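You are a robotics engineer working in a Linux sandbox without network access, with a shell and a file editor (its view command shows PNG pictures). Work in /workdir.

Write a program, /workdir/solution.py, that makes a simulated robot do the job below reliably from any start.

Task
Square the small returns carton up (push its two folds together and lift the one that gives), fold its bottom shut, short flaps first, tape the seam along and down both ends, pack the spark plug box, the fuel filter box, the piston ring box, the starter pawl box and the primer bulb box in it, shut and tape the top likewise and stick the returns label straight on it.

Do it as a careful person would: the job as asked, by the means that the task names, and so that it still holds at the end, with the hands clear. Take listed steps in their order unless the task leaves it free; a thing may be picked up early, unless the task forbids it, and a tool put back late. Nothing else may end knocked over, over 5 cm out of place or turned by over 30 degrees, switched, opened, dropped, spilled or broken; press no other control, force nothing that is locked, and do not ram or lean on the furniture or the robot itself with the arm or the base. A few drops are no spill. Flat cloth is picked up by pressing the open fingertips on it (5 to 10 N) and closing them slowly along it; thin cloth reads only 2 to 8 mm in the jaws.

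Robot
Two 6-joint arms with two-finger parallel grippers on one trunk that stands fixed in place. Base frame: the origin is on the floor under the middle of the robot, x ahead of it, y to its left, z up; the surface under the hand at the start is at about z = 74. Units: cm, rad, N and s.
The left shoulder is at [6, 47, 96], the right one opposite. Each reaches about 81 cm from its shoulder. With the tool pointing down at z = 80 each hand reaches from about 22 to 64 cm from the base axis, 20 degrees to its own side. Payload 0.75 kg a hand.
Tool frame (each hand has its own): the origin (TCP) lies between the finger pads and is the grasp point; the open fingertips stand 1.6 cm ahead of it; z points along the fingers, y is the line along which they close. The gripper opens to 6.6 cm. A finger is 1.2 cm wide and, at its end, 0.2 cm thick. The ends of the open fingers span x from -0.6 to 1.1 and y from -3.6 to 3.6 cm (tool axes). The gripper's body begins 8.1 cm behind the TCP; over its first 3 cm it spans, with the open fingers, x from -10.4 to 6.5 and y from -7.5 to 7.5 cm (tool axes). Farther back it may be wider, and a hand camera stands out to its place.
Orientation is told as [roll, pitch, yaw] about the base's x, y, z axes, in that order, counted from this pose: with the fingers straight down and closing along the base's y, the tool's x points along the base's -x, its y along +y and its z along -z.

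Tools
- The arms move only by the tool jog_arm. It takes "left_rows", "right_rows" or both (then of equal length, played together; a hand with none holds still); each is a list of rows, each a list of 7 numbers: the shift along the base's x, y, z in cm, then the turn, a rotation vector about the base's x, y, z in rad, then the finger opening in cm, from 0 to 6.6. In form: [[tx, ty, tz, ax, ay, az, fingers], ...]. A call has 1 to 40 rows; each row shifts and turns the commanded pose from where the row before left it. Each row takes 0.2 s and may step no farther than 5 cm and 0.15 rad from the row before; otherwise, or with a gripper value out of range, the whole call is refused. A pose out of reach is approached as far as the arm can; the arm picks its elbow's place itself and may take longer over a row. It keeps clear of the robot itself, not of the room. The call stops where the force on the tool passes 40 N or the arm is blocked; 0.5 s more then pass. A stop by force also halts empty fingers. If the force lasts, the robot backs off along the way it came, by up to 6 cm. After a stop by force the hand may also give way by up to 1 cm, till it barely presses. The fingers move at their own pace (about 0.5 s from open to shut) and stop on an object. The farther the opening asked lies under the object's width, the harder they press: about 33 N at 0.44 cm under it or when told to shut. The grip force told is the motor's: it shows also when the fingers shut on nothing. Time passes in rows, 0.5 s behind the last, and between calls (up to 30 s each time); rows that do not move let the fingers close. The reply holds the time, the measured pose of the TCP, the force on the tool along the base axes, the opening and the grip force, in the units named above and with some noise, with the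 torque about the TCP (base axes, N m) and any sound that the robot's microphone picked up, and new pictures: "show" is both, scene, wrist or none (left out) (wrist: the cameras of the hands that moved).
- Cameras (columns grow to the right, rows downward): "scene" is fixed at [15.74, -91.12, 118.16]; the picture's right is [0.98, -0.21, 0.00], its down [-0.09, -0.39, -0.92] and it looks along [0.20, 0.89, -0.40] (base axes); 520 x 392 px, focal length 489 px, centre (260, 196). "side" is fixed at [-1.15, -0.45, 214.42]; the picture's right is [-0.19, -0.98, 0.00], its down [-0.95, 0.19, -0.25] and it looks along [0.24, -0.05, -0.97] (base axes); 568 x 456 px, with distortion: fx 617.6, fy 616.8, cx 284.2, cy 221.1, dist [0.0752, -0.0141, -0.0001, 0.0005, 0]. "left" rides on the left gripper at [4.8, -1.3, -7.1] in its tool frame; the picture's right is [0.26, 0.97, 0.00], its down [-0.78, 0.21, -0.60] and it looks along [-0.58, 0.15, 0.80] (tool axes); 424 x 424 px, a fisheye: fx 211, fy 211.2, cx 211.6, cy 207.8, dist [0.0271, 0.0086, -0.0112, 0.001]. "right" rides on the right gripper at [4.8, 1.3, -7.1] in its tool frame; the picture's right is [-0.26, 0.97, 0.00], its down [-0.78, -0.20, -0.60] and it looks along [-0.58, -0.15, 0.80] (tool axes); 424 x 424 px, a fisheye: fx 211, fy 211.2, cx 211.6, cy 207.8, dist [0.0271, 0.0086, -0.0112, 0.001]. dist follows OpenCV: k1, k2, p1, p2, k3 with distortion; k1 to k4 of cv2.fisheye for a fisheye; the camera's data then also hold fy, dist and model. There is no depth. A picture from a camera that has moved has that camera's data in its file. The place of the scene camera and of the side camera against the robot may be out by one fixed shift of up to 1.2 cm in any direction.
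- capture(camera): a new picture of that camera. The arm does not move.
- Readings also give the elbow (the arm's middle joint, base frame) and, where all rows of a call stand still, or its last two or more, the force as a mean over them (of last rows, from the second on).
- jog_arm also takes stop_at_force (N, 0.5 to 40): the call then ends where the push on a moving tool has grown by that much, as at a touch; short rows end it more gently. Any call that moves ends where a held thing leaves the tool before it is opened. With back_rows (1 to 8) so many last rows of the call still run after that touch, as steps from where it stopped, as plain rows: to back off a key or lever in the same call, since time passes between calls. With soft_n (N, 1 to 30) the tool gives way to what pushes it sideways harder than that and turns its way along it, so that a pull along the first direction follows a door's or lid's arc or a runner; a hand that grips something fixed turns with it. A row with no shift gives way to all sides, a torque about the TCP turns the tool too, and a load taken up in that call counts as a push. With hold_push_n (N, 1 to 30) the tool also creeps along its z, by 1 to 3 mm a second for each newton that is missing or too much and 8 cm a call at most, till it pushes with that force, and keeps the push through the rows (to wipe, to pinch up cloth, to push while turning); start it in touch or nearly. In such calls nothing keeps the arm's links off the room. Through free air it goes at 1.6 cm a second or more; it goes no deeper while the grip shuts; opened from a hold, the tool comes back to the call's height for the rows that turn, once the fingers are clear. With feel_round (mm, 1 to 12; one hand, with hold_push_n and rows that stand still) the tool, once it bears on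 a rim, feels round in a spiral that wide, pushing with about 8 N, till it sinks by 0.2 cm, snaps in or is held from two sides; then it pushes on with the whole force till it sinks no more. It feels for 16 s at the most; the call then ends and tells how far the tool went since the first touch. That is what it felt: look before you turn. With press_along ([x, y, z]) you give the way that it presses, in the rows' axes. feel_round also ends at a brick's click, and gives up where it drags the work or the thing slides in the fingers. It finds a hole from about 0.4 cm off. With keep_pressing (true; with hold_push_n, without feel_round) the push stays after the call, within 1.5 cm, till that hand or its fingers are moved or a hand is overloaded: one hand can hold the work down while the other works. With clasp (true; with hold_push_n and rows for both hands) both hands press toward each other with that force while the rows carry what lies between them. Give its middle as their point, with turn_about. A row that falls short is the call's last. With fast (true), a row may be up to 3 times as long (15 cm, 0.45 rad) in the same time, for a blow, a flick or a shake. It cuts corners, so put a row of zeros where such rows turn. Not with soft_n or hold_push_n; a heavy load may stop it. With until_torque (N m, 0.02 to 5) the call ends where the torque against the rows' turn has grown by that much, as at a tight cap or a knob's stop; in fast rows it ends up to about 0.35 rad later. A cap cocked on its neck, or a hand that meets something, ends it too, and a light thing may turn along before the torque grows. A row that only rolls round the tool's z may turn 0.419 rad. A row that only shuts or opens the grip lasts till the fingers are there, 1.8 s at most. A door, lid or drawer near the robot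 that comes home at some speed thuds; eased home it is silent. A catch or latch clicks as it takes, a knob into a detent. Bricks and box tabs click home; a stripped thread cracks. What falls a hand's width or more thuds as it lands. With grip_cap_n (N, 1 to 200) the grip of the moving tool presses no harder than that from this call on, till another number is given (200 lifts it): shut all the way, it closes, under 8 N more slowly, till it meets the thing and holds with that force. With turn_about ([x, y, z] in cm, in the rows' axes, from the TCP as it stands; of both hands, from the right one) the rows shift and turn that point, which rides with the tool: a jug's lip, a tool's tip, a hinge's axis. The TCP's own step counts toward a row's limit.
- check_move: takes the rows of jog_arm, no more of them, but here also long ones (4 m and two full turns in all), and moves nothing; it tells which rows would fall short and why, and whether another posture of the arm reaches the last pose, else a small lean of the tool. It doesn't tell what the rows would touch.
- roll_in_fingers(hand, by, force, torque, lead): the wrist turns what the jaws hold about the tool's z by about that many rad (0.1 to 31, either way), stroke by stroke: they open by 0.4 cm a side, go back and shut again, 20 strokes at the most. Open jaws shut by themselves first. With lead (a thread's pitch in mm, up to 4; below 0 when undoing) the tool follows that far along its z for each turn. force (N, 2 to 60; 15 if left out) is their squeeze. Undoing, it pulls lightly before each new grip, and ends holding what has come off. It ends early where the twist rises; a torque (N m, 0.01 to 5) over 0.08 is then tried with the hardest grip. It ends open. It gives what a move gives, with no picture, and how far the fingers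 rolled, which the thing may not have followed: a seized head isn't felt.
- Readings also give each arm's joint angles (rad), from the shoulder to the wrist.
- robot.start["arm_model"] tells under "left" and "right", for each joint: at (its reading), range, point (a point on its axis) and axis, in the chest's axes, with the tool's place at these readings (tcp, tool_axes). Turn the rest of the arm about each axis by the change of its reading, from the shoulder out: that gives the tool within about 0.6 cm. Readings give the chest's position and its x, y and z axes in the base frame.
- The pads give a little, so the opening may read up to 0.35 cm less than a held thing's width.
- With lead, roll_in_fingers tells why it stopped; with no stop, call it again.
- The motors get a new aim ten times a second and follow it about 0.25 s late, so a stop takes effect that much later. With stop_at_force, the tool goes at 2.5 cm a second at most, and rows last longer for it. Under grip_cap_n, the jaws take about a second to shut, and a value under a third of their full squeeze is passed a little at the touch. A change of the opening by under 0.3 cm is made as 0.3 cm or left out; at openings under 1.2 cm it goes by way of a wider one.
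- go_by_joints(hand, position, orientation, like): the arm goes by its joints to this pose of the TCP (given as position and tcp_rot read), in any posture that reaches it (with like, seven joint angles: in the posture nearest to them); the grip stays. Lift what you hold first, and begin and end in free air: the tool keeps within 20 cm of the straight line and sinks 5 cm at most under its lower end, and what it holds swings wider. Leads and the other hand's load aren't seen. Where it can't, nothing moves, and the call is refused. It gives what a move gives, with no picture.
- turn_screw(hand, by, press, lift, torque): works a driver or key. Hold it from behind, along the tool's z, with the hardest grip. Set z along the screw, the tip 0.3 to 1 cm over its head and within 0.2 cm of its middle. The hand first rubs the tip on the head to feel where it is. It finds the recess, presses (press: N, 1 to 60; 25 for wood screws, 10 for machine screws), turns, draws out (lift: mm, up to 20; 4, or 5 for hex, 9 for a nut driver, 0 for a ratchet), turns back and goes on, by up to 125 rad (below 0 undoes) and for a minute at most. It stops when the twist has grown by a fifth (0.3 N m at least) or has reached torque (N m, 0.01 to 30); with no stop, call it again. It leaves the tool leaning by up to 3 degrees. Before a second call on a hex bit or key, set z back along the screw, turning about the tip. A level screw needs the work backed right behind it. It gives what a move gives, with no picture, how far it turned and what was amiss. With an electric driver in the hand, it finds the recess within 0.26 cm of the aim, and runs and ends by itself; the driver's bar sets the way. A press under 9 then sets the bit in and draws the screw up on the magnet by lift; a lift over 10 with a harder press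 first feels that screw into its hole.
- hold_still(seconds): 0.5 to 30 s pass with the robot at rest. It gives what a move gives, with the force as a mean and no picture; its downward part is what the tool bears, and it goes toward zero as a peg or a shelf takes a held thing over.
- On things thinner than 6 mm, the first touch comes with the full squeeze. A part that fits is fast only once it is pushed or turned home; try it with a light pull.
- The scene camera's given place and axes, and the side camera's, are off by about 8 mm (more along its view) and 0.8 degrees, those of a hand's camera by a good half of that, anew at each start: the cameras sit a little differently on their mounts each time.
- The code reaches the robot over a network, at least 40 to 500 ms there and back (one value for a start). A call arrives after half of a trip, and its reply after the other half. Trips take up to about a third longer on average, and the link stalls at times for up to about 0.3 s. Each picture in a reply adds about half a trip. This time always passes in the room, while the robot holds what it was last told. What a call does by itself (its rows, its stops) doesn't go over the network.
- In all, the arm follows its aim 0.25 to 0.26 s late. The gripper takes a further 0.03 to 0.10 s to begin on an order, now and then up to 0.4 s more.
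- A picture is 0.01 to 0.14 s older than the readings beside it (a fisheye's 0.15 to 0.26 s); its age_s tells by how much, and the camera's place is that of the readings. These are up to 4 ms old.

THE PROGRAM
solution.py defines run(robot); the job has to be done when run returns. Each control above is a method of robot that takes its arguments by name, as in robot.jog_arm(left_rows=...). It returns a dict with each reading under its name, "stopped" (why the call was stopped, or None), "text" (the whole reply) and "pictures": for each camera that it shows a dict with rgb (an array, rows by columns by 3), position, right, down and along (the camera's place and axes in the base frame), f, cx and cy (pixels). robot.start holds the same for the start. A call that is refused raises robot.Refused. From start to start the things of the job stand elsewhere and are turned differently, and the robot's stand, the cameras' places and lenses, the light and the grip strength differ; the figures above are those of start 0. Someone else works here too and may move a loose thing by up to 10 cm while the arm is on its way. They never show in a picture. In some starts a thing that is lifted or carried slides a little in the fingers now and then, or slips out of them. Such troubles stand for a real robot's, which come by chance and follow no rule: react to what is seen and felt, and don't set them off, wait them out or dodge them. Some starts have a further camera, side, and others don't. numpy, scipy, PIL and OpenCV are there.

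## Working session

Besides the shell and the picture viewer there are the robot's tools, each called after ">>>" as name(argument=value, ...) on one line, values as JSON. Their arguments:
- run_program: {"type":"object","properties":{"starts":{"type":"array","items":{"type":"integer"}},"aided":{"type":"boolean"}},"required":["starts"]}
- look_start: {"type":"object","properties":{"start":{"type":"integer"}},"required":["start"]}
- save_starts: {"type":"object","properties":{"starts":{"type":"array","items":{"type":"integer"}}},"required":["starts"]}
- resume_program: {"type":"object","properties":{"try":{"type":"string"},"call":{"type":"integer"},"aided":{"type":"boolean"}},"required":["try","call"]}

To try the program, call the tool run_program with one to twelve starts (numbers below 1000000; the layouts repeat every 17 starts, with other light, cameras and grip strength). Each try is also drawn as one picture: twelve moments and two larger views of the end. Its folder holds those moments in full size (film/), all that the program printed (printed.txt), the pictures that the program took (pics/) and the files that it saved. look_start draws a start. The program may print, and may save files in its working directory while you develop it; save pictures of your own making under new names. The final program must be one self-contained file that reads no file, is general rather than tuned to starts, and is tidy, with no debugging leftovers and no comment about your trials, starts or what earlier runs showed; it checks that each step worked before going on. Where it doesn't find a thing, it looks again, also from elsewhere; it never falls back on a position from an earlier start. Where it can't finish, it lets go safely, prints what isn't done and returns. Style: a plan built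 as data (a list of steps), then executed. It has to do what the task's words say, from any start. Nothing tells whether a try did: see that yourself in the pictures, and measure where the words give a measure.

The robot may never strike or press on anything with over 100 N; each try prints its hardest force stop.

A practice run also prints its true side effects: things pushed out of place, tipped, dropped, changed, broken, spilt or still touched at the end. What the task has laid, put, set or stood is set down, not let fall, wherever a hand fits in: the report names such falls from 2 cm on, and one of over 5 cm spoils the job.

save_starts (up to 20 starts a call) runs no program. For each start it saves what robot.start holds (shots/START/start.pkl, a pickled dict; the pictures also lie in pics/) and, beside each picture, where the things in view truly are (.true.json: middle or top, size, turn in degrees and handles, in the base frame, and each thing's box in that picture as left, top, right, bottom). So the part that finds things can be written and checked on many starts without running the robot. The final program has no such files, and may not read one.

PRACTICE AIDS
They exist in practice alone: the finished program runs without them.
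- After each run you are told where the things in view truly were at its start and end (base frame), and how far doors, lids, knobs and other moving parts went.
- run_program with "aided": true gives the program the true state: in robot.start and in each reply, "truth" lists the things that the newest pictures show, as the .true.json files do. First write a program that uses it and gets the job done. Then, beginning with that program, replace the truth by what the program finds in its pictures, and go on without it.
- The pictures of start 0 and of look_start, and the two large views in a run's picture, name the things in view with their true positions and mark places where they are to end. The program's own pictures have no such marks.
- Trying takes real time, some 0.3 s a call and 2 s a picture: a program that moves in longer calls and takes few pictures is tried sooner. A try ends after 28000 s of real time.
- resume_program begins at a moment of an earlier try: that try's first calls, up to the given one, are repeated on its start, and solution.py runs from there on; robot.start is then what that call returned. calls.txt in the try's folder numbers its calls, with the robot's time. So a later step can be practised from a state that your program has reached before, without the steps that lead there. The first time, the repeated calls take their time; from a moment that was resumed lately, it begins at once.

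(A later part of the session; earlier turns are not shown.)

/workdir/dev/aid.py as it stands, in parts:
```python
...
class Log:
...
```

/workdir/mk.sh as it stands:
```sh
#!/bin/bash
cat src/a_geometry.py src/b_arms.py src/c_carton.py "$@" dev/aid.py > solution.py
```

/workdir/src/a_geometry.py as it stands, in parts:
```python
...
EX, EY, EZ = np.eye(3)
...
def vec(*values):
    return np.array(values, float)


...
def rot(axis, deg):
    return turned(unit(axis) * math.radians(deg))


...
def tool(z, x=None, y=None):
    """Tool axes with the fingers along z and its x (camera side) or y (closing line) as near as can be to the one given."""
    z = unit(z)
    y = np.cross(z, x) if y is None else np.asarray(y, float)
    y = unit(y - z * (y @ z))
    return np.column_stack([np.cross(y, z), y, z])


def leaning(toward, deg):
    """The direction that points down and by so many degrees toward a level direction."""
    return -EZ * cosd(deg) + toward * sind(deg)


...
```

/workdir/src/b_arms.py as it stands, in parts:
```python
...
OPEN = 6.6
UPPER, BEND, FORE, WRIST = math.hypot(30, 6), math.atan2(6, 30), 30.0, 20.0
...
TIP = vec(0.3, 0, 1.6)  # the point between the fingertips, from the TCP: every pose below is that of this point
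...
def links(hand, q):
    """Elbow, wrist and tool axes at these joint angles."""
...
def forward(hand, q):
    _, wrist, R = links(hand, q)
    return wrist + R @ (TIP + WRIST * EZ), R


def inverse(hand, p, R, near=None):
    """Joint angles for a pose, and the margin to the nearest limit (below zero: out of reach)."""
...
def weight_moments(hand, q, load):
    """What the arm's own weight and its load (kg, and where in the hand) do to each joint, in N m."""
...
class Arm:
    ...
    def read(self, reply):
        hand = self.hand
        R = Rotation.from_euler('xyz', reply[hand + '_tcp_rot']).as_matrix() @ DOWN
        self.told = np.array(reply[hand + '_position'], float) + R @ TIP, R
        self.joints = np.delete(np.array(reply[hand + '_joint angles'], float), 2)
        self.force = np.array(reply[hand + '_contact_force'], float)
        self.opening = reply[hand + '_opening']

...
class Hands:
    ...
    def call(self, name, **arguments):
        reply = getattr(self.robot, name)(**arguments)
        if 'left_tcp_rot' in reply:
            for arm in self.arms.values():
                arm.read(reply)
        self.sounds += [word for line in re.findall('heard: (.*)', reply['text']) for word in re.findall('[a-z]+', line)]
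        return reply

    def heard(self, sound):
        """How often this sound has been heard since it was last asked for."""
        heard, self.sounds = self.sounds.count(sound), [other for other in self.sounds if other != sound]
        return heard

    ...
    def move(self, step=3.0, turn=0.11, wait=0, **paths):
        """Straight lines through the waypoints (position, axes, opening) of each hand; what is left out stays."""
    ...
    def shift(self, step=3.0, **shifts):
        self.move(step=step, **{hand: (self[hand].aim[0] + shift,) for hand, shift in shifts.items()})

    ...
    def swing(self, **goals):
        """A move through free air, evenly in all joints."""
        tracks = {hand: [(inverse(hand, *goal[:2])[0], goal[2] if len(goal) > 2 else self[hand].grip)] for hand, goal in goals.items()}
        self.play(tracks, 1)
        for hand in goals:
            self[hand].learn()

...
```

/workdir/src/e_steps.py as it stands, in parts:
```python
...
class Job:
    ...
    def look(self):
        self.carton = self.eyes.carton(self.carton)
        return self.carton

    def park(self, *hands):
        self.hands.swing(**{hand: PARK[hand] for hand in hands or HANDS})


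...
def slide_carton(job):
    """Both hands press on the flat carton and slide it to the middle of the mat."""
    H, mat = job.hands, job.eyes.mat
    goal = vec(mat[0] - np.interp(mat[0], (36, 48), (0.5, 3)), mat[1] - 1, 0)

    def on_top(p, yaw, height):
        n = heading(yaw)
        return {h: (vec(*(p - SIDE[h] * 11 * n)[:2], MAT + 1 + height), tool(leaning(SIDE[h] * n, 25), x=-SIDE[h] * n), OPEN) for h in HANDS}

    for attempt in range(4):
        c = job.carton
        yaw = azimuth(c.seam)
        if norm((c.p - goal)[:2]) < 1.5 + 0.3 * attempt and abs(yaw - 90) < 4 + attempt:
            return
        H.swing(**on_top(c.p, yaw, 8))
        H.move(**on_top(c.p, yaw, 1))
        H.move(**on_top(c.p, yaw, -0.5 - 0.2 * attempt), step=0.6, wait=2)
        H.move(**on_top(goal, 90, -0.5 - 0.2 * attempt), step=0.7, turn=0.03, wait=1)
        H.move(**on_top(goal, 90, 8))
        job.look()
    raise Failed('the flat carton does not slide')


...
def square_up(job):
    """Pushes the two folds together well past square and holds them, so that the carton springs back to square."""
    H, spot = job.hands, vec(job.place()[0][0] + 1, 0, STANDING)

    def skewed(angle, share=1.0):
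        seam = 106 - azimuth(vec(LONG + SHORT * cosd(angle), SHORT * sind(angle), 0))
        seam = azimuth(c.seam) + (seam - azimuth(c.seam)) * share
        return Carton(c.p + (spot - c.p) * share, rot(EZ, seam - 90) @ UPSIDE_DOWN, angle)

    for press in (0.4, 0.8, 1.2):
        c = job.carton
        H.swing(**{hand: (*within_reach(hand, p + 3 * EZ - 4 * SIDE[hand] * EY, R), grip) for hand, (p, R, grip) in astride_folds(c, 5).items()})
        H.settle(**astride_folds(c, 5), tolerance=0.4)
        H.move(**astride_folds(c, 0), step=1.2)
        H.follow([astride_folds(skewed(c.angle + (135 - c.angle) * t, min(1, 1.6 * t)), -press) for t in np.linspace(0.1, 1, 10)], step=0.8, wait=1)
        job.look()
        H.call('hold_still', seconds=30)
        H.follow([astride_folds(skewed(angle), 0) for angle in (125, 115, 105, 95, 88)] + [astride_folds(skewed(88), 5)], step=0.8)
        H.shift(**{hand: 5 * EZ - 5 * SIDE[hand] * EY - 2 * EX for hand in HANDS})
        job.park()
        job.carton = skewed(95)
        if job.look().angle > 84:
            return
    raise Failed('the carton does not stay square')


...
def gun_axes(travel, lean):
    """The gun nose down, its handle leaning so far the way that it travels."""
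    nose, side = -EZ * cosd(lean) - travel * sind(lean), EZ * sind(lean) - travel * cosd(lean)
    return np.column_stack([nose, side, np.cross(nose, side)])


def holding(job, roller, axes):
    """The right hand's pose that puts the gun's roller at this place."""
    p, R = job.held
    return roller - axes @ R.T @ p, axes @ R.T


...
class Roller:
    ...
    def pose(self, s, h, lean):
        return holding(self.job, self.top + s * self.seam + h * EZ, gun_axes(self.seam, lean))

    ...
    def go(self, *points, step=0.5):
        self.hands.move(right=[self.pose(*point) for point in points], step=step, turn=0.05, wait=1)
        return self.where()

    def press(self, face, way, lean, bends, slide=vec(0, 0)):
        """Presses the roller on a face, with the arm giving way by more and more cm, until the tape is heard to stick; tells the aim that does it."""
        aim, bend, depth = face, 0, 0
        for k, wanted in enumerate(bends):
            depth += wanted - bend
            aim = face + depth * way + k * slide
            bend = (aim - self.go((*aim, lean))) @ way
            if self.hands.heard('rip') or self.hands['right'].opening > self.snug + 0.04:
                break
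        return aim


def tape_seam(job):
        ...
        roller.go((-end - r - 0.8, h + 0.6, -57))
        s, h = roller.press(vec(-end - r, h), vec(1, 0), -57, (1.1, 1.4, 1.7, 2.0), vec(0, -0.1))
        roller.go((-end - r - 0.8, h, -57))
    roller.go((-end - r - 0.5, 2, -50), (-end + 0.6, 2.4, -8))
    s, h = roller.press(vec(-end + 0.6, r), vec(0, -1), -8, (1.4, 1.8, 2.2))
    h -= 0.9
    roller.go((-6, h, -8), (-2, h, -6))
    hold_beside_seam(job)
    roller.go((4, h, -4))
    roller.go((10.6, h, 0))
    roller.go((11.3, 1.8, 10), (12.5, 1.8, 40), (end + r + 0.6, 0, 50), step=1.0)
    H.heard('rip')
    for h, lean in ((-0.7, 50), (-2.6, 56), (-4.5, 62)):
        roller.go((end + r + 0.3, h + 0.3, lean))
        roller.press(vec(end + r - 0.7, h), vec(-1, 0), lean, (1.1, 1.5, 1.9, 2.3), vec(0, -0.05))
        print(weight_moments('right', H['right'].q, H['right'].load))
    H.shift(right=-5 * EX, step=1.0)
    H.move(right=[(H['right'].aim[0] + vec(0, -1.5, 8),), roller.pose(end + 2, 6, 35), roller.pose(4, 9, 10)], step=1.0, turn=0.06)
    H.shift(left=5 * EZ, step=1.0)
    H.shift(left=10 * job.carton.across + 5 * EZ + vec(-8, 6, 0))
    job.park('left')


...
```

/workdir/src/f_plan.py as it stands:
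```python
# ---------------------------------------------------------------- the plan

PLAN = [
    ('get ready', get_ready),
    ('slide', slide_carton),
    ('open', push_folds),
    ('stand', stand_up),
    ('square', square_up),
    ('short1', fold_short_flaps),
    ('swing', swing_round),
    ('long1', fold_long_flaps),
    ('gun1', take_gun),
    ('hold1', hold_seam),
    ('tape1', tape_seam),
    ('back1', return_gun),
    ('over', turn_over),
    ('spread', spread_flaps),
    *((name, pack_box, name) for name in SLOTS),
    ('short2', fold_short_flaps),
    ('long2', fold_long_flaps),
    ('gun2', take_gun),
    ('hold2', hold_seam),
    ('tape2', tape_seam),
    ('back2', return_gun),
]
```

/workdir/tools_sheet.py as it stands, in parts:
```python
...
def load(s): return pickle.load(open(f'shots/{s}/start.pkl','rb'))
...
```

```bash
cd /workdir && cat > t25.py <<'E'
import json,glob,pickle,numpy as np
for s in range(17):
    T={}
    for f in glob.glob(f'shots/{s}/pics/*.true.json'):
        j=json.load(open(f)); j=j if isinstance(j,list) else j.get('things',j)
        for t in j: T[t['name']]=t
    st=pickle.load(open(f'shots/{s}/start.pkl','rb'))
    if s==0: print(list(T)); print(T['returns label'],T['label feeder'],T['primer bulb box'])
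    g=lambda n:'(%.0f,%.0f,%d)'%(*T[n]['centre'][:2],T[n].get('yaw',0)) if n in T else '-'
    print(s,[k for k in st['pictures']][-1][:2],'%.0f'%st['pictures']['scene']['position'][1],*[n[:3]+g(n) for n in ('small returns carton','primer bulb box','piston ring box','starter pawl box','fuel filter box','spark plug box','returns label','label feeder')])
E
python t25.py
```

```text
['spark plug box', 'small returns carton inside', 'fuel filter box', 'piston ring box', 'starter pawl box', 'primer bulb box', 'returns label', 'small returns carton left bottom flap', 'small returns carton back bottom flap', 'small returns carton left wall', 'small returns carton right bottom flap', 'small returns carton front bottom flap', 'small returns carton back wall', 'small returns carton right wall', 'small returns carton left top flap', 'label feeder']
{'name': 'returns label', 'centre': [57.4, 33.2, 81.5], 'size': [7.6, 11.4, 0.0], 'yaw': -53.0, 'tilt': 0, 'foot_top_z': [81.4, 81.6], 'box': [217, 219, 269, 269]} {'name': 'label feeder', 'centre': [59.5, 34.8, 77.7], 'size': [12.0, 11.8, 7.5], 'yaw': -53.0, 'tilt': 0, 'foot_top_z': [74.0, 81.5], 'box': [212, 209, 280, 277]} {'name': 'primer bulb box', 'centre': [44.4, -26.8, 75.6], 'size': [4.2, 4.0, 3.2], 'yaw': -94.0, 'tilt': 0, 'foot_top_z': [74.0, 77.2], 'box': [-4, 88, 27, 124]}
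0 si -91 sma- pri(44,-27,-94) pis(31,-32,-162) sta(33,-45,-3) fue(42,29,-172) spa(32,33,164) ret(57,33,-53) lab(60,35,-53)
1 si 94 sma(41,9,-101) pri(41,-25,-73) pis(31,-24,103) sta(35,-42,-14) fue(34,49,3) spa(42,30,-99) ret(53,40,-114) lab-
2 si 83 sma(44,4,-104) pri(41,-25,-69) pis(32,-29,-71) sta(37,-44,-83) fue(36,40,101) spa(42,27,0) ret(58,36,-70) lab-
3 si 89 sma(36,9,-87) pri(32,-23,-105) pis(38,-44,-100) sta(24,-30,-80) fue(36,44,-115) spa(26,36,157) ret(49,39,-90) lab(51,39,-90)
4 si 90 sma(44,10,-84) pri(41,-22,-67) pis(30,-23,47) sta(32,-32,131) fue(30,30,-3) spa(36,46,42) ret(60,36,-61) lab(63,37,-61)
5 si 74 sma(48,1,-115) pri(38,-38,86) pis(35,-26,-96) sta(37,-46,17) fue(44,36,-160) spa(35,34,-127) ret(62,34,-85) lab-
6 si 92 sma(45,13,-76) pri(38,-39,86) pis(32,-22,-79) sta(31,-31,-94) fue(41,32,-123) spa(32,46,146) ret(53,39,-121) lab(55,38,-121)
7 si 87 sma(42,0,-72) pri(34,-28,-103) pis(24,-25,45) sta(26,-40,-37) fue(30,34,8) spa(35,43,165) ret(49,35,-88) lab-
8 si 85 sma(42,12,-78) pri(32,-41,-17) pis(30,-23,-11) sta(29,-31,13) fue(43,37,-46) spa(29,40,-65) ret(58,36,-69) lab-
9 si 108 sma(48,5,-102) pri(48,-25,-89) pis(32,-24,-168) sta(37,-32,-93) fue(46,30,-96) spa(38,31,34) ret(60,34,-71) lab-
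10 si 47 sma- pri(52,-25,-64) pis(34,-26,-96) sta(45,-49,-117) fue(31,31,-97) spa(38,35,106) ret(48,38,-115) lab(50,37,-115)
11 si 115 sma(42,6,-70) pri(47,-27,-101) pis(34,-23,41) sta(36,-46,-115) fue(48,31,54) spa(38,34,152) ret(59,34,-72) lab-
12 si 80 sma(47,3,-99) pri(36,-46,133) pis(34,-28,-3) sta(36,-37,-170) fue(43,40,118) spa(34,38,95) ret(62,34,-98) lab-
13 si -81 sma- pri(37,-32,146) pis(35,-25,81) sta(36,-44,-138) fue(48,33,40) spa(34,31,58) ret(62,32,-59) lab-
14 si 90 sma(39,9,-92) pri(52,-24,-77) pis(35,-24,-24) sta(33,-32,12) fue(45,35,51) spa(35,41,30) ret(61,34,-68) lab(64,35,-68)
15 si -94 sma- pri(23,-36,152) pis(26,-23,99) sta(23,-45,-164) fue(27,41,-29) spa(36,30,-11) ret(51,34,-88) lab(54,34,-88)
16 si 101 sma(40,10,-81) pri(44,-22,-61) pis(32,-26,-1) sta(32,-35,-127) fue(30,34,68) spa(34,44,-129) ret(46,38,-78) lab-
```

```bash
cd /workdir && python - <<'E'
s=open('src/e_steps.py').read()
a=s.index("    roller.go((4, h, -4))"); b=s.index("    H.shift(left=5 * EZ, step=1.0)\n    H.shift(left=10")
s=s[:a]+'''    roller.go((3, h, 0), (9.7, h, 10))
    roller.go((10.5, 1.8, 15), (12.5, 1.8, 45), (end + r + 1.6, 0.2, 68), step=1.0)
    s = end + r
    slack = roller.go((s, 0.2, 68))[0] - s
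    H.heard('rip')
    s -= slack + 1.5
    for h in (0, -0.2, -1.5, -2.8, -4.0):
        s -= np.clip(1.6 - (roller.go((s, h, 68))[0] - s - slack), -0.4, 0.6)
        print('   moment', H['right'].pose[1][:, 2] @ Log.last['right_moment'], weight_moments('right', H['right'].q, H['right'].load)[1])
    q = H['right'].q + vec(0.1, 0, 0, 0, 0, 0)
    H.move(right=forward('right', q), step=1.0)
    wrist = links('right', q - vec(0, 0, 0.32, 0, 0, 0))[1]
    R = holding(job, 0, gun_axes(roller.seam, 68))[1]
    H.move(right=[(wrist + S @ (TIP + WRIST * EZ), S) for S in (R, rot(EZ, -25) @ R)], step=1.5, turn=0.06)
    H.move(right=roller.pose(2, 10, 15), step=1.5, turn=0.06)
'''+s[b:]
s=s.replace("        job.look()\n        H.call('hold_still', seconds=30)","        H.call('hold_still', seconds=30)")
open('src/e_steps.py','w').write(s)
E
cat > dev/x2.py <<'E'
def look_near(job):
    c=job.carton; H=job.hands
    at=c.top+11.35*c.seam-2*EZ
    z=leaning(-c.seam,50)
    H.swing(left=(at-10*z,tool(z,x=EZ),OPEN))
    H.call('capture',camera='left')
    job.park('left')
i=[p[0] for p in PLAN].index('back1'); PLAN.insert(i,('ln',look_near))
E
./mk.sh dev/truth_eyes.py src/e_steps.py src/f_plan.py dev/x2.py; MATX=42.1 python mock.py - | grep -vE '^#' | cut -c1-200 | head -60
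```

```text
== get ready {}
== slide {}
== open {}
== stand {}
== square {}
== short1 {}
== swing {}
== long1 {}
== gun1 {}
== hold1 {}
   moment 0.0 11.890054792530318
   moment 0.0 11.803960625695773
   moment 0.0 11.745996079724707
   moment 0.0 11.691825376221997
   moment 0.0 11.638473908482426
== tape1 {}
== ln {}
== back1 {}
== over {}
== spread {}
WARN right [ 31.1 -32.   77.4] margin 0.45 [ 0.6  0.3  2.6 -2.4  0.2  2.7] [ 0.6  0.1  2.6 -1.7  0.1  2. ]
WARN right [ 31.1 -32.   80.3] margin 0.46 [ 0.6  0.1  2.6 -1.7  0.1  2. ] [ 0.6 -0.   2.6 -0.8  0.2  1.1]
== piston ring box {}
WARN right [ 33.  -45.3  78. ] margin 0.37 [ 0.1 -0.1  2.7 -0.6  0.1  0.8] [ 0.1  0.   2.7 -2.   0.1  2.1]
WARN right [ 33.  -45.3  80.3] margin 0.38 [ 0.1  0.1  2.7 -2.3  0.1  2.5] [ 0.1 -0.1  2.7 -0.6  0.1  0.8]
== starter pawl box {}
== primer bulb box {}
== fuel filter box {}
WARN left [32.6 32.8 77.6] margin 0.48 [ 0.6  0.3  2.6 -2.4  0.2  2.6] [ 0.6  0.1  2.6 -1.5  0.1  1.8]
WARN left [32.6 32.8 80.4] margin 0.50 [ 0.6  0.1  2.6 -1.5  0.1  1.8] [ 0.6  0.   2.6 -0.7  0.2  1. ]
== spark plug box {}
== short2 {}
== long2 {}
== gun2 {}
== hold2 {}
   moment 0.0 12.069602052761525
   moment 0.0 11.989852378275344
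   moment 0.0 11.939894798227087
   moment 0.0 11.892375914916453
   moment 0.0 11.844389235256415
== tape2 {}
== back2 {}
```

>>> resume_program(try="035_start0", call=102, aided=true)

```text
start 0: the program ran to its end; ended at 326 s after 39 calls; force stops 0; side effects: rt carton back bottom is still touched; rt gun is still touched; picture: runs/044_start0/film.png
truly, at the start (base frame, cm): spark plug box middle [31.5, 33.1, 75.3], turned 164.0 degrees; small returns carton inside top [40.7, 3.6, 82.0], turned -96.0 degrees; fuel filter box middle [41.8, 29.2, 75.7], turned -172.0 degrees; piston ring box middle [31.1, -32.0, 75.0], turned -162.0 degrees; starter pawl box middle [32.7, -45.3, 75.2], turned -3.0 degrees; primer bulb box middle [44.4, -26.8, 75.6], turned -94.0 degrees; returns label middle [57.4, 33.2, 81.5], turned -53.0 degrees; small returns carton left bottom flap middle [37.0, 7.5, 75.0], turned to 0.0 degrees (shut 90.0, open 0.0); small returns carton back bottom flap middle [34.8, -10.9, 75.3], turned to 0.0 degrees (shut 90.0, open 0.0); small returns carton left wall middle [45.4, 6.7, 75.0], turned to 2.0 degrees (shut 90.0, open 0.0); small returns carton right bottom flap middle [34.8, -14.4, 74.6], turned to -0.0 degrees (shut 90.0, open 0.0); small returns carton front bottom flap middle [36.2, 4.0, 74.4], turned to 0.0 degrees (shut 90.0, open 0.0); small returns carton back wall middle [43.6, -11.8, 75.3], turned to 178.0 degrees (shut 90.0, open 0.0); small returns carton right wall middle [43.3, -15.3, 74.6], turned to 2.0 degrees (shut 90.0, open 0.0); small returns carton left top flap middle [53.9, 5.8, 75.0], turned to 0.0 degrees (shut 90.0, open 0.0); label feeder middle [59.5, 34.8, 77.7], turned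 -53.0 degrees
truly, at the end (base frame, cm): small returns carton middle [32.2, -7.2, 86.8], turned -48.0 degrees; spark plug box middle [31.5, 33.1, 75.3], turned 164.0 degrees; small returns carton inside top [38.0, -2.1, 91.3], turned -48.0 degrees; fuel filter box middle [41.8, 29.2, 75.7], turned -172.0 degrees; piston ring box middle [31.1, -32.0, 75.0], turned -162.0 degrees; starter pawl box middle [32.7, -45.3, 75.2], turned -3.0 degrees; primer bulb box middle [44.4, -26.8, 75.6], turned -94.0 degrees; returns label middle [57.4, 33.2, 81.5], turned -53.0 degrees; small returns carton back bottom flap middle [41.3, 0.0, 91.9], turned to 90.3 degrees (shut 90.0, open 0.0); small returns carton back wall middle [44.2, 2.5, 86.8], turned to 92.6 degrees (shut 90.0, open 0.0); small returns carton left bottom flap middle [33.2, 3.1, 91.3], turned to 92.8 degrees (shut 90.0, open 0.0); small returns carton right bottom flap middle [43.2, -7.8, 91.5], turned to 90.3 degrees (shut 90.0, open 0.0); small returns carton front bottom flap middle [35.1, -4.7, 91.9], turned to 90.3 degrees (shut 90.0, open 0.0); red tape gun middle [22.2, 14.9, 96.9], turned -52.0 degrees; small returns carton left wall middle [30.8, 6.0, 86.8], turned to 87.4 degrees (shut 90.0, open 0.0); small returns carton right wall middle [45.6, -10.7, 86.8], turned to 87.4 degrees (shut 90.0, open 0.0)
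truly, parts that move: small returns carton left bottom flap turns from 90 (shut) to 0 (open) degrees: 0 at the start, 0 to 92.8 on the way, 92.8 at the end; small returns carton back bottom flap turns from 90 (shut) to 0 (open) degrees: 0 at the start, 0 to 90.3 on the way, 90.3 at the end; small returns carton left wall turns from 90 (shut) to 0 (open) degrees: 2 at the start, 2 to 87.4 on the way, 87.4 at the end; small returns carton right bottom flap turns from 90 (shut) to 0 (open) degrees: -0 at the start, -0 to 90.3 on the way, 90.3 at the end; small returns carton front bottom flap turns from 90 (shut) to 0 (open) degrees: 0 at the start, 0 to 90.4 on the way, 90.3 at the end; small returns carton back wall turns from 90 (shut) to 0 (open) degrees: 178 at the start, 92.6 to 178 on the way, 92.6 at the end; small returns carton right wall turns from 90 (shut) to 0 (open) degrees: 2 at the start, 2 to 87.4 on the way, 87.4 at the end; small returns carton left top flap turns from 90 (shut) to 0 (open) degrees: 0 at the start, 0 to 0 on the way, 0 at the end
n -12.73 -2.72 true -12.72 -3.57 lat -0.01 [-0.67, -0.86, 1.38]
#115 r[ 62.3 -26.   98.5] e[ 0.  -0.1  0.4] r1 lag1.7 F[-4 -1 -2] o2.17  
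     cmd [-13.3  -2.4 -57. ] kin -13.59 -2.43 true -13.49 -3.22 lat 0.09 [-0.73, -0.86, 1.44]
#117 r[ 62.3 -26.  100.8] e[ 0.  -0.2  0.2] r1 lag4.3 F[ 0  0 -7] o2.17  
     cmd [-13.3   0.1 -57. ] kin -13.60 -0.02 true -13.56 -0.92 lat 0.15 [-0.76, -0.82, 1.5]
#119 r[ 61.4 -25.5 100.3] e[ 0.4 -1.1  0.3] r2 lag3.8 F[ 8 -3 -6] o2.17  heard: rip
     cmd [-11.4  -0.5 -57. ] kin -12.72 -0.88 true -12.72 -1.77 lat -0.01 [-0.69, -0.82, 1.42]
#121 r[ 62.2 -25.9 100.4] e[-0.  -0.   0.4] r1 lag1.8 F[-4  0 -2] o2.17  
     cmd [-13.3  -0.5 -57. ] kin -13.47 -0.47 true -13.39 -1.21 lat 0.02 [-0.75, -0.83, 1.48]
#123 r[ 53.5 -16.2 113.6] e[ 0.1 -0.1  0.2] r0 lag4.0 F[ 0  0 -8] o2.17  heard: rip
#124 r[ 51.7 -14.2 115.7] e[ 0.1 -0.2  0.3] r1 lag4.0 F[ 1  0 -8] o2.17  
     cmd [-10.8   2.4  -8. ] kin -10.71 2.78 true -11.07 2.28 lat -0.49 [-0.44, -0.3, 0.55]
#126 r[ 51.6 -14.4 114.6] e[ 0.  -0.4  1.8] r3 lag0.7 F[ 2 -1  7] o2.17  
     cmd [-10.8  -0.2  -8. ] kin -10.84 1.56 true -11.03 1.14 lat -0.54 [-0.34, -0.39, 0.44]
#128 r[ 45.5  -7.4 114.5] e[ 0.3 -0.4  2.4] r4 lag0.4 F[-2 -5  5] o2.17  heard: rip, rip, rip
     cmd [-2.  -1.1 -6. ] kin -1.56 1.45 true -1.40 1.05 lat -0.75 [0.35, -0.41, -0.19]
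#130 l[33.3  3.2 94.9] e[ 0.   0.3 -0.2] r0 lag3.0 F[ 0 -1 -3] o6.60  
#131 l[42.2  1.4 94.5] e[ 0.1 -0.   0.5] r2 lag0.9 F[-7  5 -1] o6.60  
#132 l[42.   0.9 92.8] e[-0.1 -0.5  2.6] r4 lag1.6 F[ 6 -4 21] o6.57  
#133 r[ 34.    5.4 115.5] e[ 0.6 -0.8  2.5] r3 lag0.8 F[ 0 -4  6] o2.17  heard: rip, rip, rip, rip, rip
     cmd [ 9.7 -1.1 10. ] kin 8.96 1.30 true 9.25 1.07 lat -0.05 [1.16, -0.61, -1.26]
#135 r[ 18.2  23.2 104.5] e[ 0.5 -0.3  0.4] r2 lag2.3 F[  0 -10  -5] o2.17  heard: rip
     cmd [14.1  0.2 68. ] kin 14.07 -0.12 true 14.36 0.03 lat 0.57 [1.5, -0.91, -2.58]
#137 r[ 19.3  22.4 101.9] e[ 0.5  0.1 -2.3] r2 lag7.5 F[-1 16 -8] o2.17  
     cmd [12.5  0.2 68. ] kin 12.25 -1.99 true 12.43 -1.78 lat 0.73 [1.45, -0.9, -2.51]
#139 r[19.3 21.8 98.8] e[-0.4  0.4 -5.1] r3 lag10.3 F[ 0 -6 -5] o2.18 stopped in row 4 (right hand): the arm was blocked; the commanded pose is now the measured one 
#140 l[42.1  0.8 92.8] e[ 0.  -0.6  2.7] r4 lag1.6 F[-6  5 14] o6.58  
#141 r[19.3 21.9 98.8] e[-0.1 -0.   0.1] r2 lag2.5 F[ 0 -7 -3] o2.18  
FAILED tape1 stopped in row 4 (right hand): the arm was blocked; the commanded pose is now the measured one
```

```bash
cd /workdir && python - <<'E'
s=open('src/e_steps.py').read()
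a=s.index("    roller.go((10.5, 1.8, 15), (12.5"); b=s.index("    H.shift(left=5 * EZ, step=1.0)\n    H.shift(left=10")
s=s[:a]+'''    s = end + r + 1.0
    slack = roller.go((10.5, 1.8, 15), (12.3, 1.8, 40), (s, 0.2, 60), step=1.0)[0] - s
    H.heard('rip')
    s -= slack + 2.0
    for h in (0.2, 0, -1.4, -2.8, -4.0):
        s -= np.clip(1.6 - (roller.go(roller.sinking(s, h, 66))[0] - s - slack), -0.4, 0.8)
        print('   moment', H['right'].pose[1][:, 2] @ Log.last['right_moment'], weight_moments('right', H['right'].q, H['right'].load)[1])
    q = H['right'].q + vec(0.1, 0, 0, 0, 0, 0)
    H.move(right=forward('right', q), step=1.0)
    wrist = links('right', q - vec(0, 0, 0.32, 0, 0, 0))[1]
    R = holding(job, 0, gun_axes(roller.seam, 72))[1]
    H.move(right=[(wrist + S @ (TIP + WRIST * EZ), S) for S in (rot(EZ, yaw) @ R for yaw in (0, -10, -20, -30, -40))], step=1.5, turn=0.06)
    H.move(right=[(H['right'].aim[0] + vec(2, -8, 2),), roller.pose(-4, 9, 15)], step=2, turn=0.07)
'''+s[b:]
s=s.replace('''    def press(self, face,''','''    def sinking(self, s, h, lean):
        """The point, with as much more lean as spares the outstretched arm from lifting at its shoulder, which is too weak for that."""
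        now = self.hands['right'].q
        while inverse('right', *self.pose(s, h, lean), now)[0][1] < now[1] and lean < 80 + 2.7 * h:
            lean += 0.5
        return s, h, lean

    def press(self, face,''')
open('src/e_steps.py','w').write(s)
E
./mk.sh dev/truth_eyes.py src/e_steps.py src/f_plan.py dev/x2.py; MATX=42.1 python mock.py - | sed -n '/== hold1/,/== back1/p' | cut -c1-200 | tail -22
```

```text
# (np.float64(8.303117926794878), -4.0, 68.0) [ 1.6  0.7  1.4  1.1 -0.9 -2.1]
   moment 0.0 11.596588356991376
#112 r[14.8 18.7 98.9] e[ 0. -0. -0.] r0 lag1.9 F[0 0 0] o0.00  
#113 r[ 21.7   7.2 107.7] e[-0.  0. -0.] r0 lag1.5 F[0 0 0] o0.00  
#114 r[ 40.8  -2.9 121.9] e[ 0. -0.  0.] r0 lag1.6 F[0 0 0] o0.00  
#115 l[42.   1.  95.1] e[-0. -0.  0.] r0 lag3.3 F[0 0 0] o6.60  
#116 l[ 41.3  13.9 100. ] e[-0.  -0.  -0.1] r0 lag2.1 F[0 0 0] o6.60  
#117 l[ 27.  30. 103.] e[ 0.  0. -0.] r0 lag0.5 F[0 0 0] o6.60  
== tape1 {}
#118 l[24.9 10.9 96.4] e[-0. -0. -0.] r0 lag0.2 F[0 0 0] o6.60  
#120 l[ 27.  30. 103.] e[-0.  0.  0.] r0 lag1.0 F[0 0 0] o6.60  
== ln {}
#121 r[ 58.3 -25.6 113.8] e[ 0. -0. -0.] r0 lag1.7 F[0 0 0] o0.00  
#123 r[ 60.3 -30.8 104.9] e[ 0. -0. -0.] r0 lag1.6 F[0 0 0] o0.00  
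#124 r[ 57.7 -31.9  95.2] e[-0.  0. -0.] r0 lag1.4 F[0 0 0] o0.00  
#125 r[ 57.7 -31.9  93.2] e[-0.  0. -0.] r0 lag1.5 F[0 0 0] o0.00  
#126 r[ 47.3 -34.   75.4] e[-0. -0. -0.] r0 lag0.5 F[0 0 0] o0.00  
#127 r[ 47.3 -34.   75.4] e[-0. -0. -0.] r0 lag0.5 F[0 0 0] o0.00  
#128 r[ 47.3 -34.   75.4] e[-0. -0. -0.] r0 lag0.3 F[0 0 0] o5.00  
#129 r[ 47.6 -35.4  91.3] e[ 0.  0. -0.] r0 lag2.1 F[0 0 0] o5.00  
#130 r[ 26.8 -30.  103.5] e[-0.2 -0.   0.5] r1 lag0.0 F[0 0 0] o5.00  
== back1 {}
```

>>> resume_program(try="035_start0", call=102, aided=true)

```text
start 0: the program ran to its end; ended at 393 s after 69 calls; force stops 0; side effects: none; picture: runs/045_start0/film.png
truly, at the start (base frame, cm): spark plug box middle [31.5, 33.1, 75.3], turned 164.0 degrees; small returns carton inside top [40.7, 3.6, 82.0], turned -96.0 degrees; fuel filter box middle [41.8, 29.2, 75.7], turned -172.0 degrees; piston ring box middle [31.1, -32.0, 75.0], turned -162.0 degrees; starter pawl box middle [32.7, -45.3, 75.2], turned -3.0 degrees; primer bulb box middle [44.4, -26.8, 75.6], turned -94.0 degrees; returns label middle [57.4, 33.2, 81.5], turned -53.0 degrees; small returns carton left bottom flap middle [37.0, 7.5, 75.0], turned to 0.0 degrees (shut 90.0, open 0.0); small returns carton back bottom flap middle [34.8, -10.9, 75.3], turned to 0.0 degrees (shut 90.0, open 0.0); small returns carton left wall middle [45.4, 6.7, 75.0], turned to 2.0 degrees (shut 90.0, open 0.0); small returns carton right bottom flap middle [34.8, -14.4, 74.6], turned to -0.0 degrees (shut 90.0, open 0.0); small returns carton front bottom flap middle [36.2, 4.0, 74.4], turned to 0.0 degrees (shut 90.0, open 0.0); small returns carton back wall middle [43.6, -11.8,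 75.3], turned to 178.0 degrees (shut 90.0, open 0.0); small returns carton right wall middle [43.3, -15.3, 74.6], turned to 2.0 degrees (shut 90.0, open 0.0); small returns carton left top flap middle [53.9, 5.8, 75.0], turned to 0.0 degrees (shut 90.0, open 0.0); label feeder middle [59.5, 34.8, 77.7], turned -53.0 degrees
truly, at the end (base frame, cm): small returns carton middle [34.1, -9.0, 86.8], turned -44.0 degrees; spark plug box middle [31.5, 33.1, 75.3], turned 164.0 degrees; small returns carton inside top [39.5, -3.5, 91.3], turned -44.0 degrees; fuel filter box middle [41.8, 29.2, 75.7], turned -172.0 degrees; piston ring box middle [31.1, -32.0, 75.0], turned -162.0 degrees; starter pawl box middle [32.7, -45.3, 75.2], turned -3.0 degrees; primer bulb box middle [44.4, -26.8, 75.6], turned -94.0 degrees; returns label middle [57.4, 33.2, 81.5], turned -53.0 degrees; small returns carton front bottom flap middle [36.8, -6.3, 91.9], turned to 90.3 degrees (shut 90.0, open 0.0); small returns carton right bottom flap middle [45.1, -8.8, 91.5], turned to 90.1 degrees (shut 90.0, open 0.0); small returns carton left wall middle [31.7, 4.1, 86.8], turned to 87.5 degrees (shut 90.0, open 0.0); small returns carton left bottom flap middle [34.3, 1.3, 91.3], turned to 92.7 degrees (shut 90.0, open 0.0); small returns carton right wall middle [47.7, -11.5, 86.8], turned to 87.5 degrees (shut 90.0, open 0.0); small returns carton front top flap middle [34.2, -9.0, 78.0], turned to 1.1 degrees (shut 90.0, open 0.0); small returns carton back bottom flap middle [42.6, -1.2, 91.9], turned to 90.3 degrees (shut 90.0, open 0.0); small returns carton left top flap middle [31.7, 4.1, 78.4], turned to 0.0 degrees (shut 90.0, open 0.0)
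truly, parts that move: small returns carton left bottom flap turns from 90 (shut) to 0 (open) degrees: 0 at the start, 0 to 92.8 on the way, 92.7 at the end; small returns carton back bottom flap turns from 90 (shut) to 0 (open) degrees: 0 at the start, 0 to 90.3 on the way, 90.3 at the end; small returns carton left wall turns from 90 (shut) to 0 (open) degrees: 2 at the start, 2 to 87.5 on the way, 87.5 at the end; small returns carton right bottom flap turns from 90 (shut) to 0 (open) degrees: -0 at the start, -0 to 90.1 on the way, 90.1 at the end; small returns carton front bottom flap turns from 90 (shut) to 0 (open) degrees: 0 at the start, 0 to 90.3 on the way, 90.3 at the end; small returns carton back wall turns from 90 (shut) to 0 (open) degrees: 178 at the start, 92.5 to 178 on the way, 92.5 at the end; small returns carton right wall turns from 90 (shut) to 0 (open) degrees: 2 at the start, 2 to 87.5 on the way, 87.5 at the end; small returns carton left top flap turns from 90 (shut) to 0 (open) degrees: 0 at the start, 0 to 0 on the way, 0 at the end
5 -0.01 true 12.14 0.11 lat 0.56 [1.42, -0.9, -2.44]
   moment 0.43320366997826376 12.410487488973292
#139 r[ 19.5  21.1 104.3] e[-0.4 -0.   0.7] r2 lag1.5 F[-4  7  1] o2.17  
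     cmd [10.6  0.  69. ] kin 11.22 0.19 true 11.90 0.37 lat 0.81 [1.39, -0.9, -2.44]
   moment 0.4631554791581451 12.377414373779601
#141 r[ 18.9  21.  103.1] e[-1.5  0.4  1.1] r2 lag2.3 F[-6 11  5] o2.17  
     cmd [ 9.8 -1.4 69.5] kin 10.87 -0.03 true 11.51 0.40 lat 0.97 [1.32, -0.9, -2.42]
   moment -0.21010735767589533 12.295023308651366
#143 r[ 18.9  20.7 102.2] e[-1.9  0.6  1.6] r4 lag2.6 F[-6 12  6] o2.17  
     cmd [ 9.2 -2.8 69.5] kin 10.35 -0.42 true 10.89 0.29 lat 1.18 [1.28, -0.91, -2.39]
   moment -0.5390100092227359 12.22643982614636
#145 r[ 19.4  20.3 101.3] e[-1.9  0.6  1.7] r5 lag2.5 F[-7  9  7] o2.21  
     cmd [ 8.7 -4.  69. ] kin 9.69 -1.27 true 9.79 0.44 lat 1.38 [1.24, -0.92, -2.34]
   moment -0.7027042966302498 12.157066604497832
#147 r[ 15.   20.7 100.1] e[ 0.4 -0.2  0.5] r2 lag2.0 F[ 1 -8 -4] o2.17  
#148 r[ 21.    7.9 108.8] e[ 0.4 -0.1 -0. ] r2 lag1.8 F[ 0  3 -4] o2.17  heard: snap
#149 r[ 41.7  -2.8 123.3] e[ 0.5 -0.4  0.2] r1 lag2.2 F[-2 -2 -6] o2.17  
#150 l[41.9  1.4 95.2] e[-0.1  0.   0. ] r2 lag3.6 F[ 0  0 -3] o6.60  
#151 l[ 41.5  14.2 100.2] e[0.  0.1 0.1] r2 lag2.3 F[ 7 -3  1] o6.60  
#152 l[ 26.7  29.9 102.8] e[-0.3 -0.1 -0.2] r1 lag1.0 F[ 4 -2  1] o6.60  
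== tape1: call 153 t348
#154 l[25.6 11.7 96.6] e[ 0.3 -0.1  0.1] r1 lag0.3 F[ 0 -1  2] o6.60  
#156 l[ 26.6  29.5 103.2] e[-0.4 -0.5  0.2] r2 lag1.3 F[ 1 -1 -3] o6.60  
== ln: call 157 t362
#158 r[ 44.3  -6.3 121.8] e[ 0.3 -0.2 -0. ] r1 lag3.3 F[ 3  4 -3] o2.17  
#159 r[ 48.8 -12.5 119.9] e[-0.1 -0.1  0.3] r1 lag3.0 F[ 5  4 -4] o2.17  
#160 r[ 58.9 -26.2 115. ] e[-0.2 -0.3  0.3] r0 lag1.8 F[-6  0 -5] o2.17  
#161 r[ 59.1 -25.9 114.8] e[-0.   0.   0.1] r0 lag1.7 F[-6 -1 -6] o2.17  
   held [21.7  4.3 -3.1] [-2.   2.1  0.7]
#163 r[ 61.  -30.8 106.3] e[0.  0.  0.2] r1 lag1.5 F[-5  0 -4] o2.17  
#164 r[ 57.5 -31.4  96.5] e[-0.   0.1  0. ] r1 lag1.4 F[-5  1 -2] o2.17  
#165 r[ 57.6 -31.5  94.6] e[0.  0.1 0.1] r1 lag1.5 F[-5  1 -2] o2.17  
#166 r[ 46.4 -33.3  75.5] e[0.4 0.2 0.4] r1 lag0.1 F[2 1 0] o2.17  
#167 r[ 46.4 -33.4  75.5] e[0.4 0.2 0.3] r1 lag0.1 F[2 0 6] o2.17  
#168 r[ 46.2 -33.4  75.3] e[0.1 0.1 0.1] r0 lag0.2 F[1 1 1] o4.97  
#169 r[ 47.  -35.3  91.3] e[0.1 0.1 0.2] r0 lag2.0 F[ 0  0 -2] o4.97  
#170 r[ 27.  -29.9 103.2] e[0.  0.1 0.2] r0 lag0.5 F[4 2 2] o4.97  
== back1: call 171 t393
```

```bash
cd /workdir && grep -E 'cmd|moment|^#13[3-9]' runs/045_start0/printed.txt | cut -c1-170 | tail -16; ls runs/045_start0/pics | tail -8; python mont.py 45 2 1 '*_left@-1'; sed -i 's/for h in (0.2, 0, -1.4, -2.8, -4.0):/for h in (-1.0, -1.1, -2.1, -3.1, -4.1):/; s/(12.3, 1.8, 40), (s, 0.2, 60)/(12.6, 1.8, 40), (s, -0.9, 60)/' src/e_steps.py; ./mk.sh dev/truth_eyes.py src/e_steps.py src/f_plan.py dev/x2.py
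```

```text
#133 r[ 34.    5.4 115.2] e[ 0.6 -0.8  2.2] r2 lag0.7 F[ 0 -4  4] o2.17  heard: rip, rip, rip, rip, rip
     cmd [ 9.7 -1.1 10. ] kin 8.89 0.96 true 9.27 1.16 lat -0.10 [1.15, -0.61, -1.25]
#135 r[ 19.7  21.4 107. ] e[ 0.3 -0.3  0.3] r2 lag2.3 F[ 1 -9 -4] o2.17  heard: rip
     cmd [13.5  0.2 60. ] kin 13.58 -0.07 true 14.22 0.10 lat 0.62 [1.48, -0.89, -2.41]
#137 r[ 20.1  21.1 105. ] e[ 0.3 -0.2  0.3] r2 lag1.5 F[-1 -1 -1] o2.17  
     cmd [11.4  0.2 66.5] kin 11.45 -0.01 true 12.14 0.11 lat 0.56 [1.42, -0.9, -2.44]
   moment 0.43320366997826376 12.410487488973292
#139 r[ 19.5  21.1 104.3] e[-0.4 -0.   0.7] r2 lag1.5 F[-4  7  1] o2.17  
     cmd [10.6  0.  69. ] kin 11.22 0.19 true 11.90 0.37 lat 0.81 [1.39, -0.9, -2.44]
   moment 0.4631554791581451 12.377414373779601
     cmd [ 9.8 -1.4 69.5] kin 10.87 -0.03 true 11.51 0.40 lat 0.97 [1.32, -0.9, -2.42]
   moment -0.21010735767589533 12.295023308651366
     cmd [ 9.2 -2.8 69.5] kin 10.35 -0.42 true 10.89 0.29 lat 1.18 [1.28, -0.91, -2.39]
   moment -0.5390100092227359 12.22643982614636
     cmd [ 8.7 -4.  69. ] kin 9.69 -1.27 true 9.79 0.44 lat 1.38 [1.24, -0.92, -2.34]
   moment -0.7027042966302498 12.157066604497832
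176_side.json
176_side.png
178_side.json
178_side.png
188_left.json
188_left.png
196_scene.json
196_scene.png
(848, 848, 3)
```

View /workdir/view/a.png

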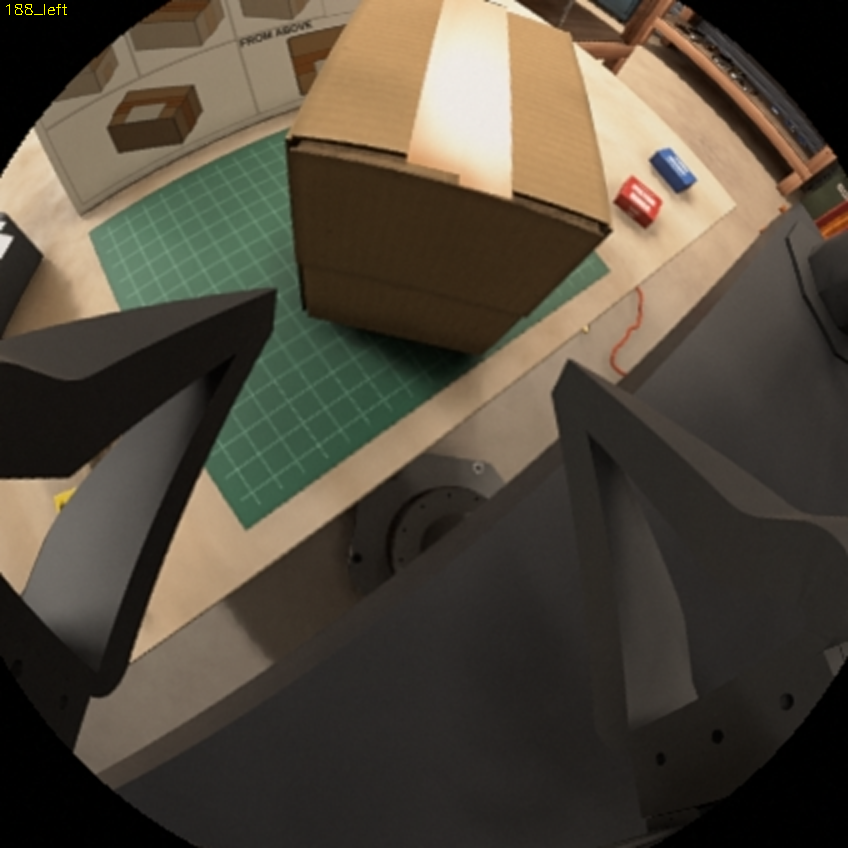

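>>> resume_program(try="035_start0", call=102, aided=true)

```text
start 0: the program ran to its end; ended at 393 s after 69 calls; force stops 0; side effects: none; picture: runs/046_start0/film.png
truly, at the start (base frame, cm): spark plug box middle [31.5, 33.1, 75.3], turned 164.0 degrees; small returns carton inside top [40.7, 3.6, 82.0], turned -96.0 degrees; fuel filter box middle [41.8, 29.2, 75.7], turned -172.0 degrees; piston ring box middle [31.1, -32.0, 75.0], turned -162.0 degrees; starter pawl box middle [32.7, -45.3, 75.2], turned -3.0 degrees; primer bulb box middle [44.4, -26.8, 75.6], turned -94.0 degrees; returns label middle [57.4, 33.2, 81.5], turned -53.0 degrees; small returns carton left bottom flap middle [37.0, 7.5, 75.0], turned to 0.0 degrees (shut 90.0, open 0.0); small returns carton back bottom flap middle [34.8, -10.9, 75.3], turned to 0.0 degrees (shut 90.0, open 0.0); small returns carton left wall middle [45.4, 6.7, 75.0], turned to 2.0 degrees (shut 90.0, open 0.0); small returns carton right bottom flap middle [34.8, -14.4, 74.6], turned to -0.0 degrees (shut 90.0, open 0.0); small returns carton front bottom flap middle [36.2, 4.0, 74.4], turned to 0.0 degrees (shut 90.0, open 0.0); small returns carton back wall middle [43.6, -11.8, 75.3], turned to 178.0 degrees (shut 90.0, open 0.0); small returns carton right wall middle [43.3, -15.3, 74.6], turned to 2.0 degrees (shut 90.0, open 0.0); small returns carton left top flap middle [53.9, 5.8, 75.0], turned to 0.0 degrees (shut 90.0, open 0.0); label feeder middle [59.5, 34.8, 77.7], turned -53.0 degrees
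truly, at the end (base frame, cm): small returns carton middle [32.2, -7.2, 86.8], turned -48.0 degrees; spark plug box middle [31.5, 33.1, 75.3], turned 164.0 degrees; small returns carton inside top [38.0, -2.1, 91.3], turned -48.0 degrees; fuel filter box middle [41.8, 29.2, 75.7], turned -172.0 degrees; piston ring box middle [31.1, -32.0, 75.0], turned -162.0 degrees; starter pawl box middle [32.7, -45.3, 75.2], turned -3.0 degrees; primer bulb box middle [44.4, -26.8, 75.6], turned -94.0 degrees; returns label middle [57.4, 33.2, 81.5], turned -53.0 degrees; small returns carton front bottom flap middle [35.1, -4.7, 91.9], turned to 90.3 degrees (shut 90.0, open 0.0); small returns carton left wall middle [30.8, 6.0, 86.8], turned to 87.4 degrees (shut 90.0, open 0.0); small returns carton right bottom flap middle [43.2, -7.8, 91.5], turned to 90.3 degrees (shut 90.0, open 0.0); small returns carton left bottom flap middle [33.2, 3.1, 91.3], turned to 92.7 degrees (shut 90.0, open 0.0); small returns carton right wall middle [45.6, -10.7, 86.8], turned to 87.4 degrees (shut 90.0, open 0.0); small returns carton front top flap middle [32.3, -7.2, 78.0], turned to 1.2 degrees (shut 90.0, open 0.0); small returns carton back bottom flap middle [41.3, -0.1, 91.9], turned to 90.3 degrees (shut 90.0, open 0.0); small returns carton left top flap middle [30.8, 6.0, 78.4], turned to 0.0 degrees (shut 90.0, open 0.0)
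truly, parts that move: small returns carton left bottom flap turns from 90 (shut) to 0 (open) degrees: 0 at the start, 0 to 92.8 on the way, 92.7 at the end; small returns carton back bottom flap turns from 90 (shut) to 0 (open) degrees: 0 at the start, 0 to 90.3 on the way, 90.3 at the end; small returns carton left wall turns from 90 (shut) to 0 (open) degrees: 2 at the start, 2 to 87.4 on the way, 87.4 at the end; small returns carton right bottom flap turns from 90 (shut) to 0 (open) degrees: -0 at the start, -0 to 90.3 on the way, 90.3 at the end; small returns carton front bottom flap turns from 90 (shut) to 0 (open) degrees: 0 at the start, 0 to 90.4 on the way, 90.3 at the end; small returns carton back wall turns from 90 (shut) to 0 (open) degrees: 178 at the start, 92.6 to 178 on the way, 92.6 at the end; small returns carton right wall turns from 90 (shut) to 0 (open) degrees: 2 at the start, 2 to 87.4 on the way, 87.4 at the end; small returns carton left top flap turns from 90 (shut) to 0 (open) degrees: 0 at the start, 0 to 0 on the way, 0 at the end
 lat 0.92 [1.38, -0.9, -2.38]
   moment 0.8956658184824673 12.394257187655855
#141 r[ 19.9  20.6 101.5] e[-0.4 -0.1  0.1] r3 lag2.0 F[-2  4 -3] o2.30  heard: snap, rip
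     cmd [ 9.9 -2.1 69.5] kin 10.84 -3.07 true 12.50 -5.08 lat 1.14 [1.35, -0.91, -2.34]
   moment 0.9375854909010641 12.323765818353097
#143 r[ 20.2  20.2 100.3] e[-0.5 -0.   0.1] r3 lag2.0 F[-2  5 -2] o2.37  
     cmd [ 9.3 -3.1 70. ] kin 10.23 -3.98 true 12.49 -6.80 lat 1.10 [1.32, -0.92, -2.3]
   moment 1.0069503963960709 12.261295088958974
#145 r[20.7 19.6 99.9] e[-0.5  0.   0.4] r3 lag4.7 F[-2 13 -6] o2.42  
     cmd [ 8.6 -4.1 69. ] kin 9.70 -4.78 true 12.29 -7.97 lat 1.01 [1.28, -0.92, -2.24]
   moment 1.086113977137257 12.154956765906416
#147 r[ 15.   20.6 100.2] e[ 0.4 -0.2  0.7] r2 lag2.7 F[ 0 -4 -3] o2.43  
#148 r[ 21.    8.  108.8] e[ 0.3 -0.1  0.1] r2 lag1.7 F[ 0  3 -3] o2.43  heard: snap
#149 r[ 41.7  -2.9 123.3] e[ 0.5 -0.4  0.2] r1 lag2.2 F[-3 -3 -6] o2.27  
#150 l[42.   1.4 95.2] e[-0.1  0.1  0.1] r2 lag3.5 F[ 0  0 -1] o6.60  
#151 l[ 41.5  14.1 100.3] e[0.  0.1 0.1] r2 lag2.3 F[ 6 -2  0] o6.60  
#152 l[ 26.7  29.9 102.8] e[-0.3 -0.1 -0.2] r1 lag1.0 F[ 4 -3  2] o6.60  
== tape1: call 153 t348
#154 l[25.7 11.8 96.7] e[ 0.5 -0.   0.2] r1 lag0.3 F[-1  0  0] o6.60  
#156 l[ 26.5  29.6 103.1] e[-0.5 -0.4  0.1] r2 lag1.3 F[ 0 -1 -3] o6.60  
== ln: call 157 t362
#158 r[ 44.3  -6.4 121.8] e[ 0.3 -0.3  0. ] r1 lag3.2 F[ 4  5 -3] o2.22  
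#159 r[ 48.8 -12.5 119.8] e[-0.1 -0.1  0.2] r1 lag3.1 F[ 4  4 -3] o2.17  
#160 r[ 58.9 -26.2 115. ] e[-0.2 -0.3  0.3] r0 lag1.8 F[-5  0 -4] o2.17  
#161 r[ 59.  -25.8 114.7] e[-0.1  0.1  0.1] r0 lag1.8 F[-5 -1 -5] o2.17  
   held [22.6  4.2 -1.4] [ 0.4 -2.   0.5]
#163 r[ 60.8 -30.6 107. ] e[0.  0.2 0.2] r1 lag1.5 F[-5  0 -4] o2.17  
#164 r[ 57.1 -31.3  97.1] e[0.1 0.1 0.1] r1 lag1.4 F[-4  1 -2] o2.17  
#165 r[ 57.  -31.3  95. ] e[0.  0.1 0.1] r1 lag1.1 F[ 1  0 -2] o2.17  
#166 r[ 45.7 -33.4  75.5] e[0.3 0.4 0.3] r1 lag0.1 F[2 0 3] o2.17  
#167 r[ 45.7 -33.4  75.5] e[0.3 0.3 0.3] r1 lag0.1 F[0 0 6] o2.17  
#168 r[ 45.5 -33.5  75.3] e[0.1 0.3 0.1] r1 lag0.2 F[1 0 2] o4.97  
WARN right [ 45.1 -34.9  88.4] margin -0.00 [ 0.3  0.3  1.8 -3.  -1.   0. ] [ 0.3  0.2  1.8 -3.1 -1.1  0. ]
WARN right [ 45.1 -35.1  91.1] margin -0.01 [ 0.3  0.2  1.8 -3.1 -1.1  0. ] [ 0.3  0.2  1.8 -3.1 -1.1  0. ]
#169 r[ 45.1 -34.9  91.3] e[-0.   0.2  0.2] r1 lag1.8 F[ 1  0 -2] o4.97  
#170 r[ 26.9 -29.8 103.1] e[-0.1  0.2  0.1] r1 lag0.5 F[4 2 2] o4.97  
== back1: call 171 t393
```

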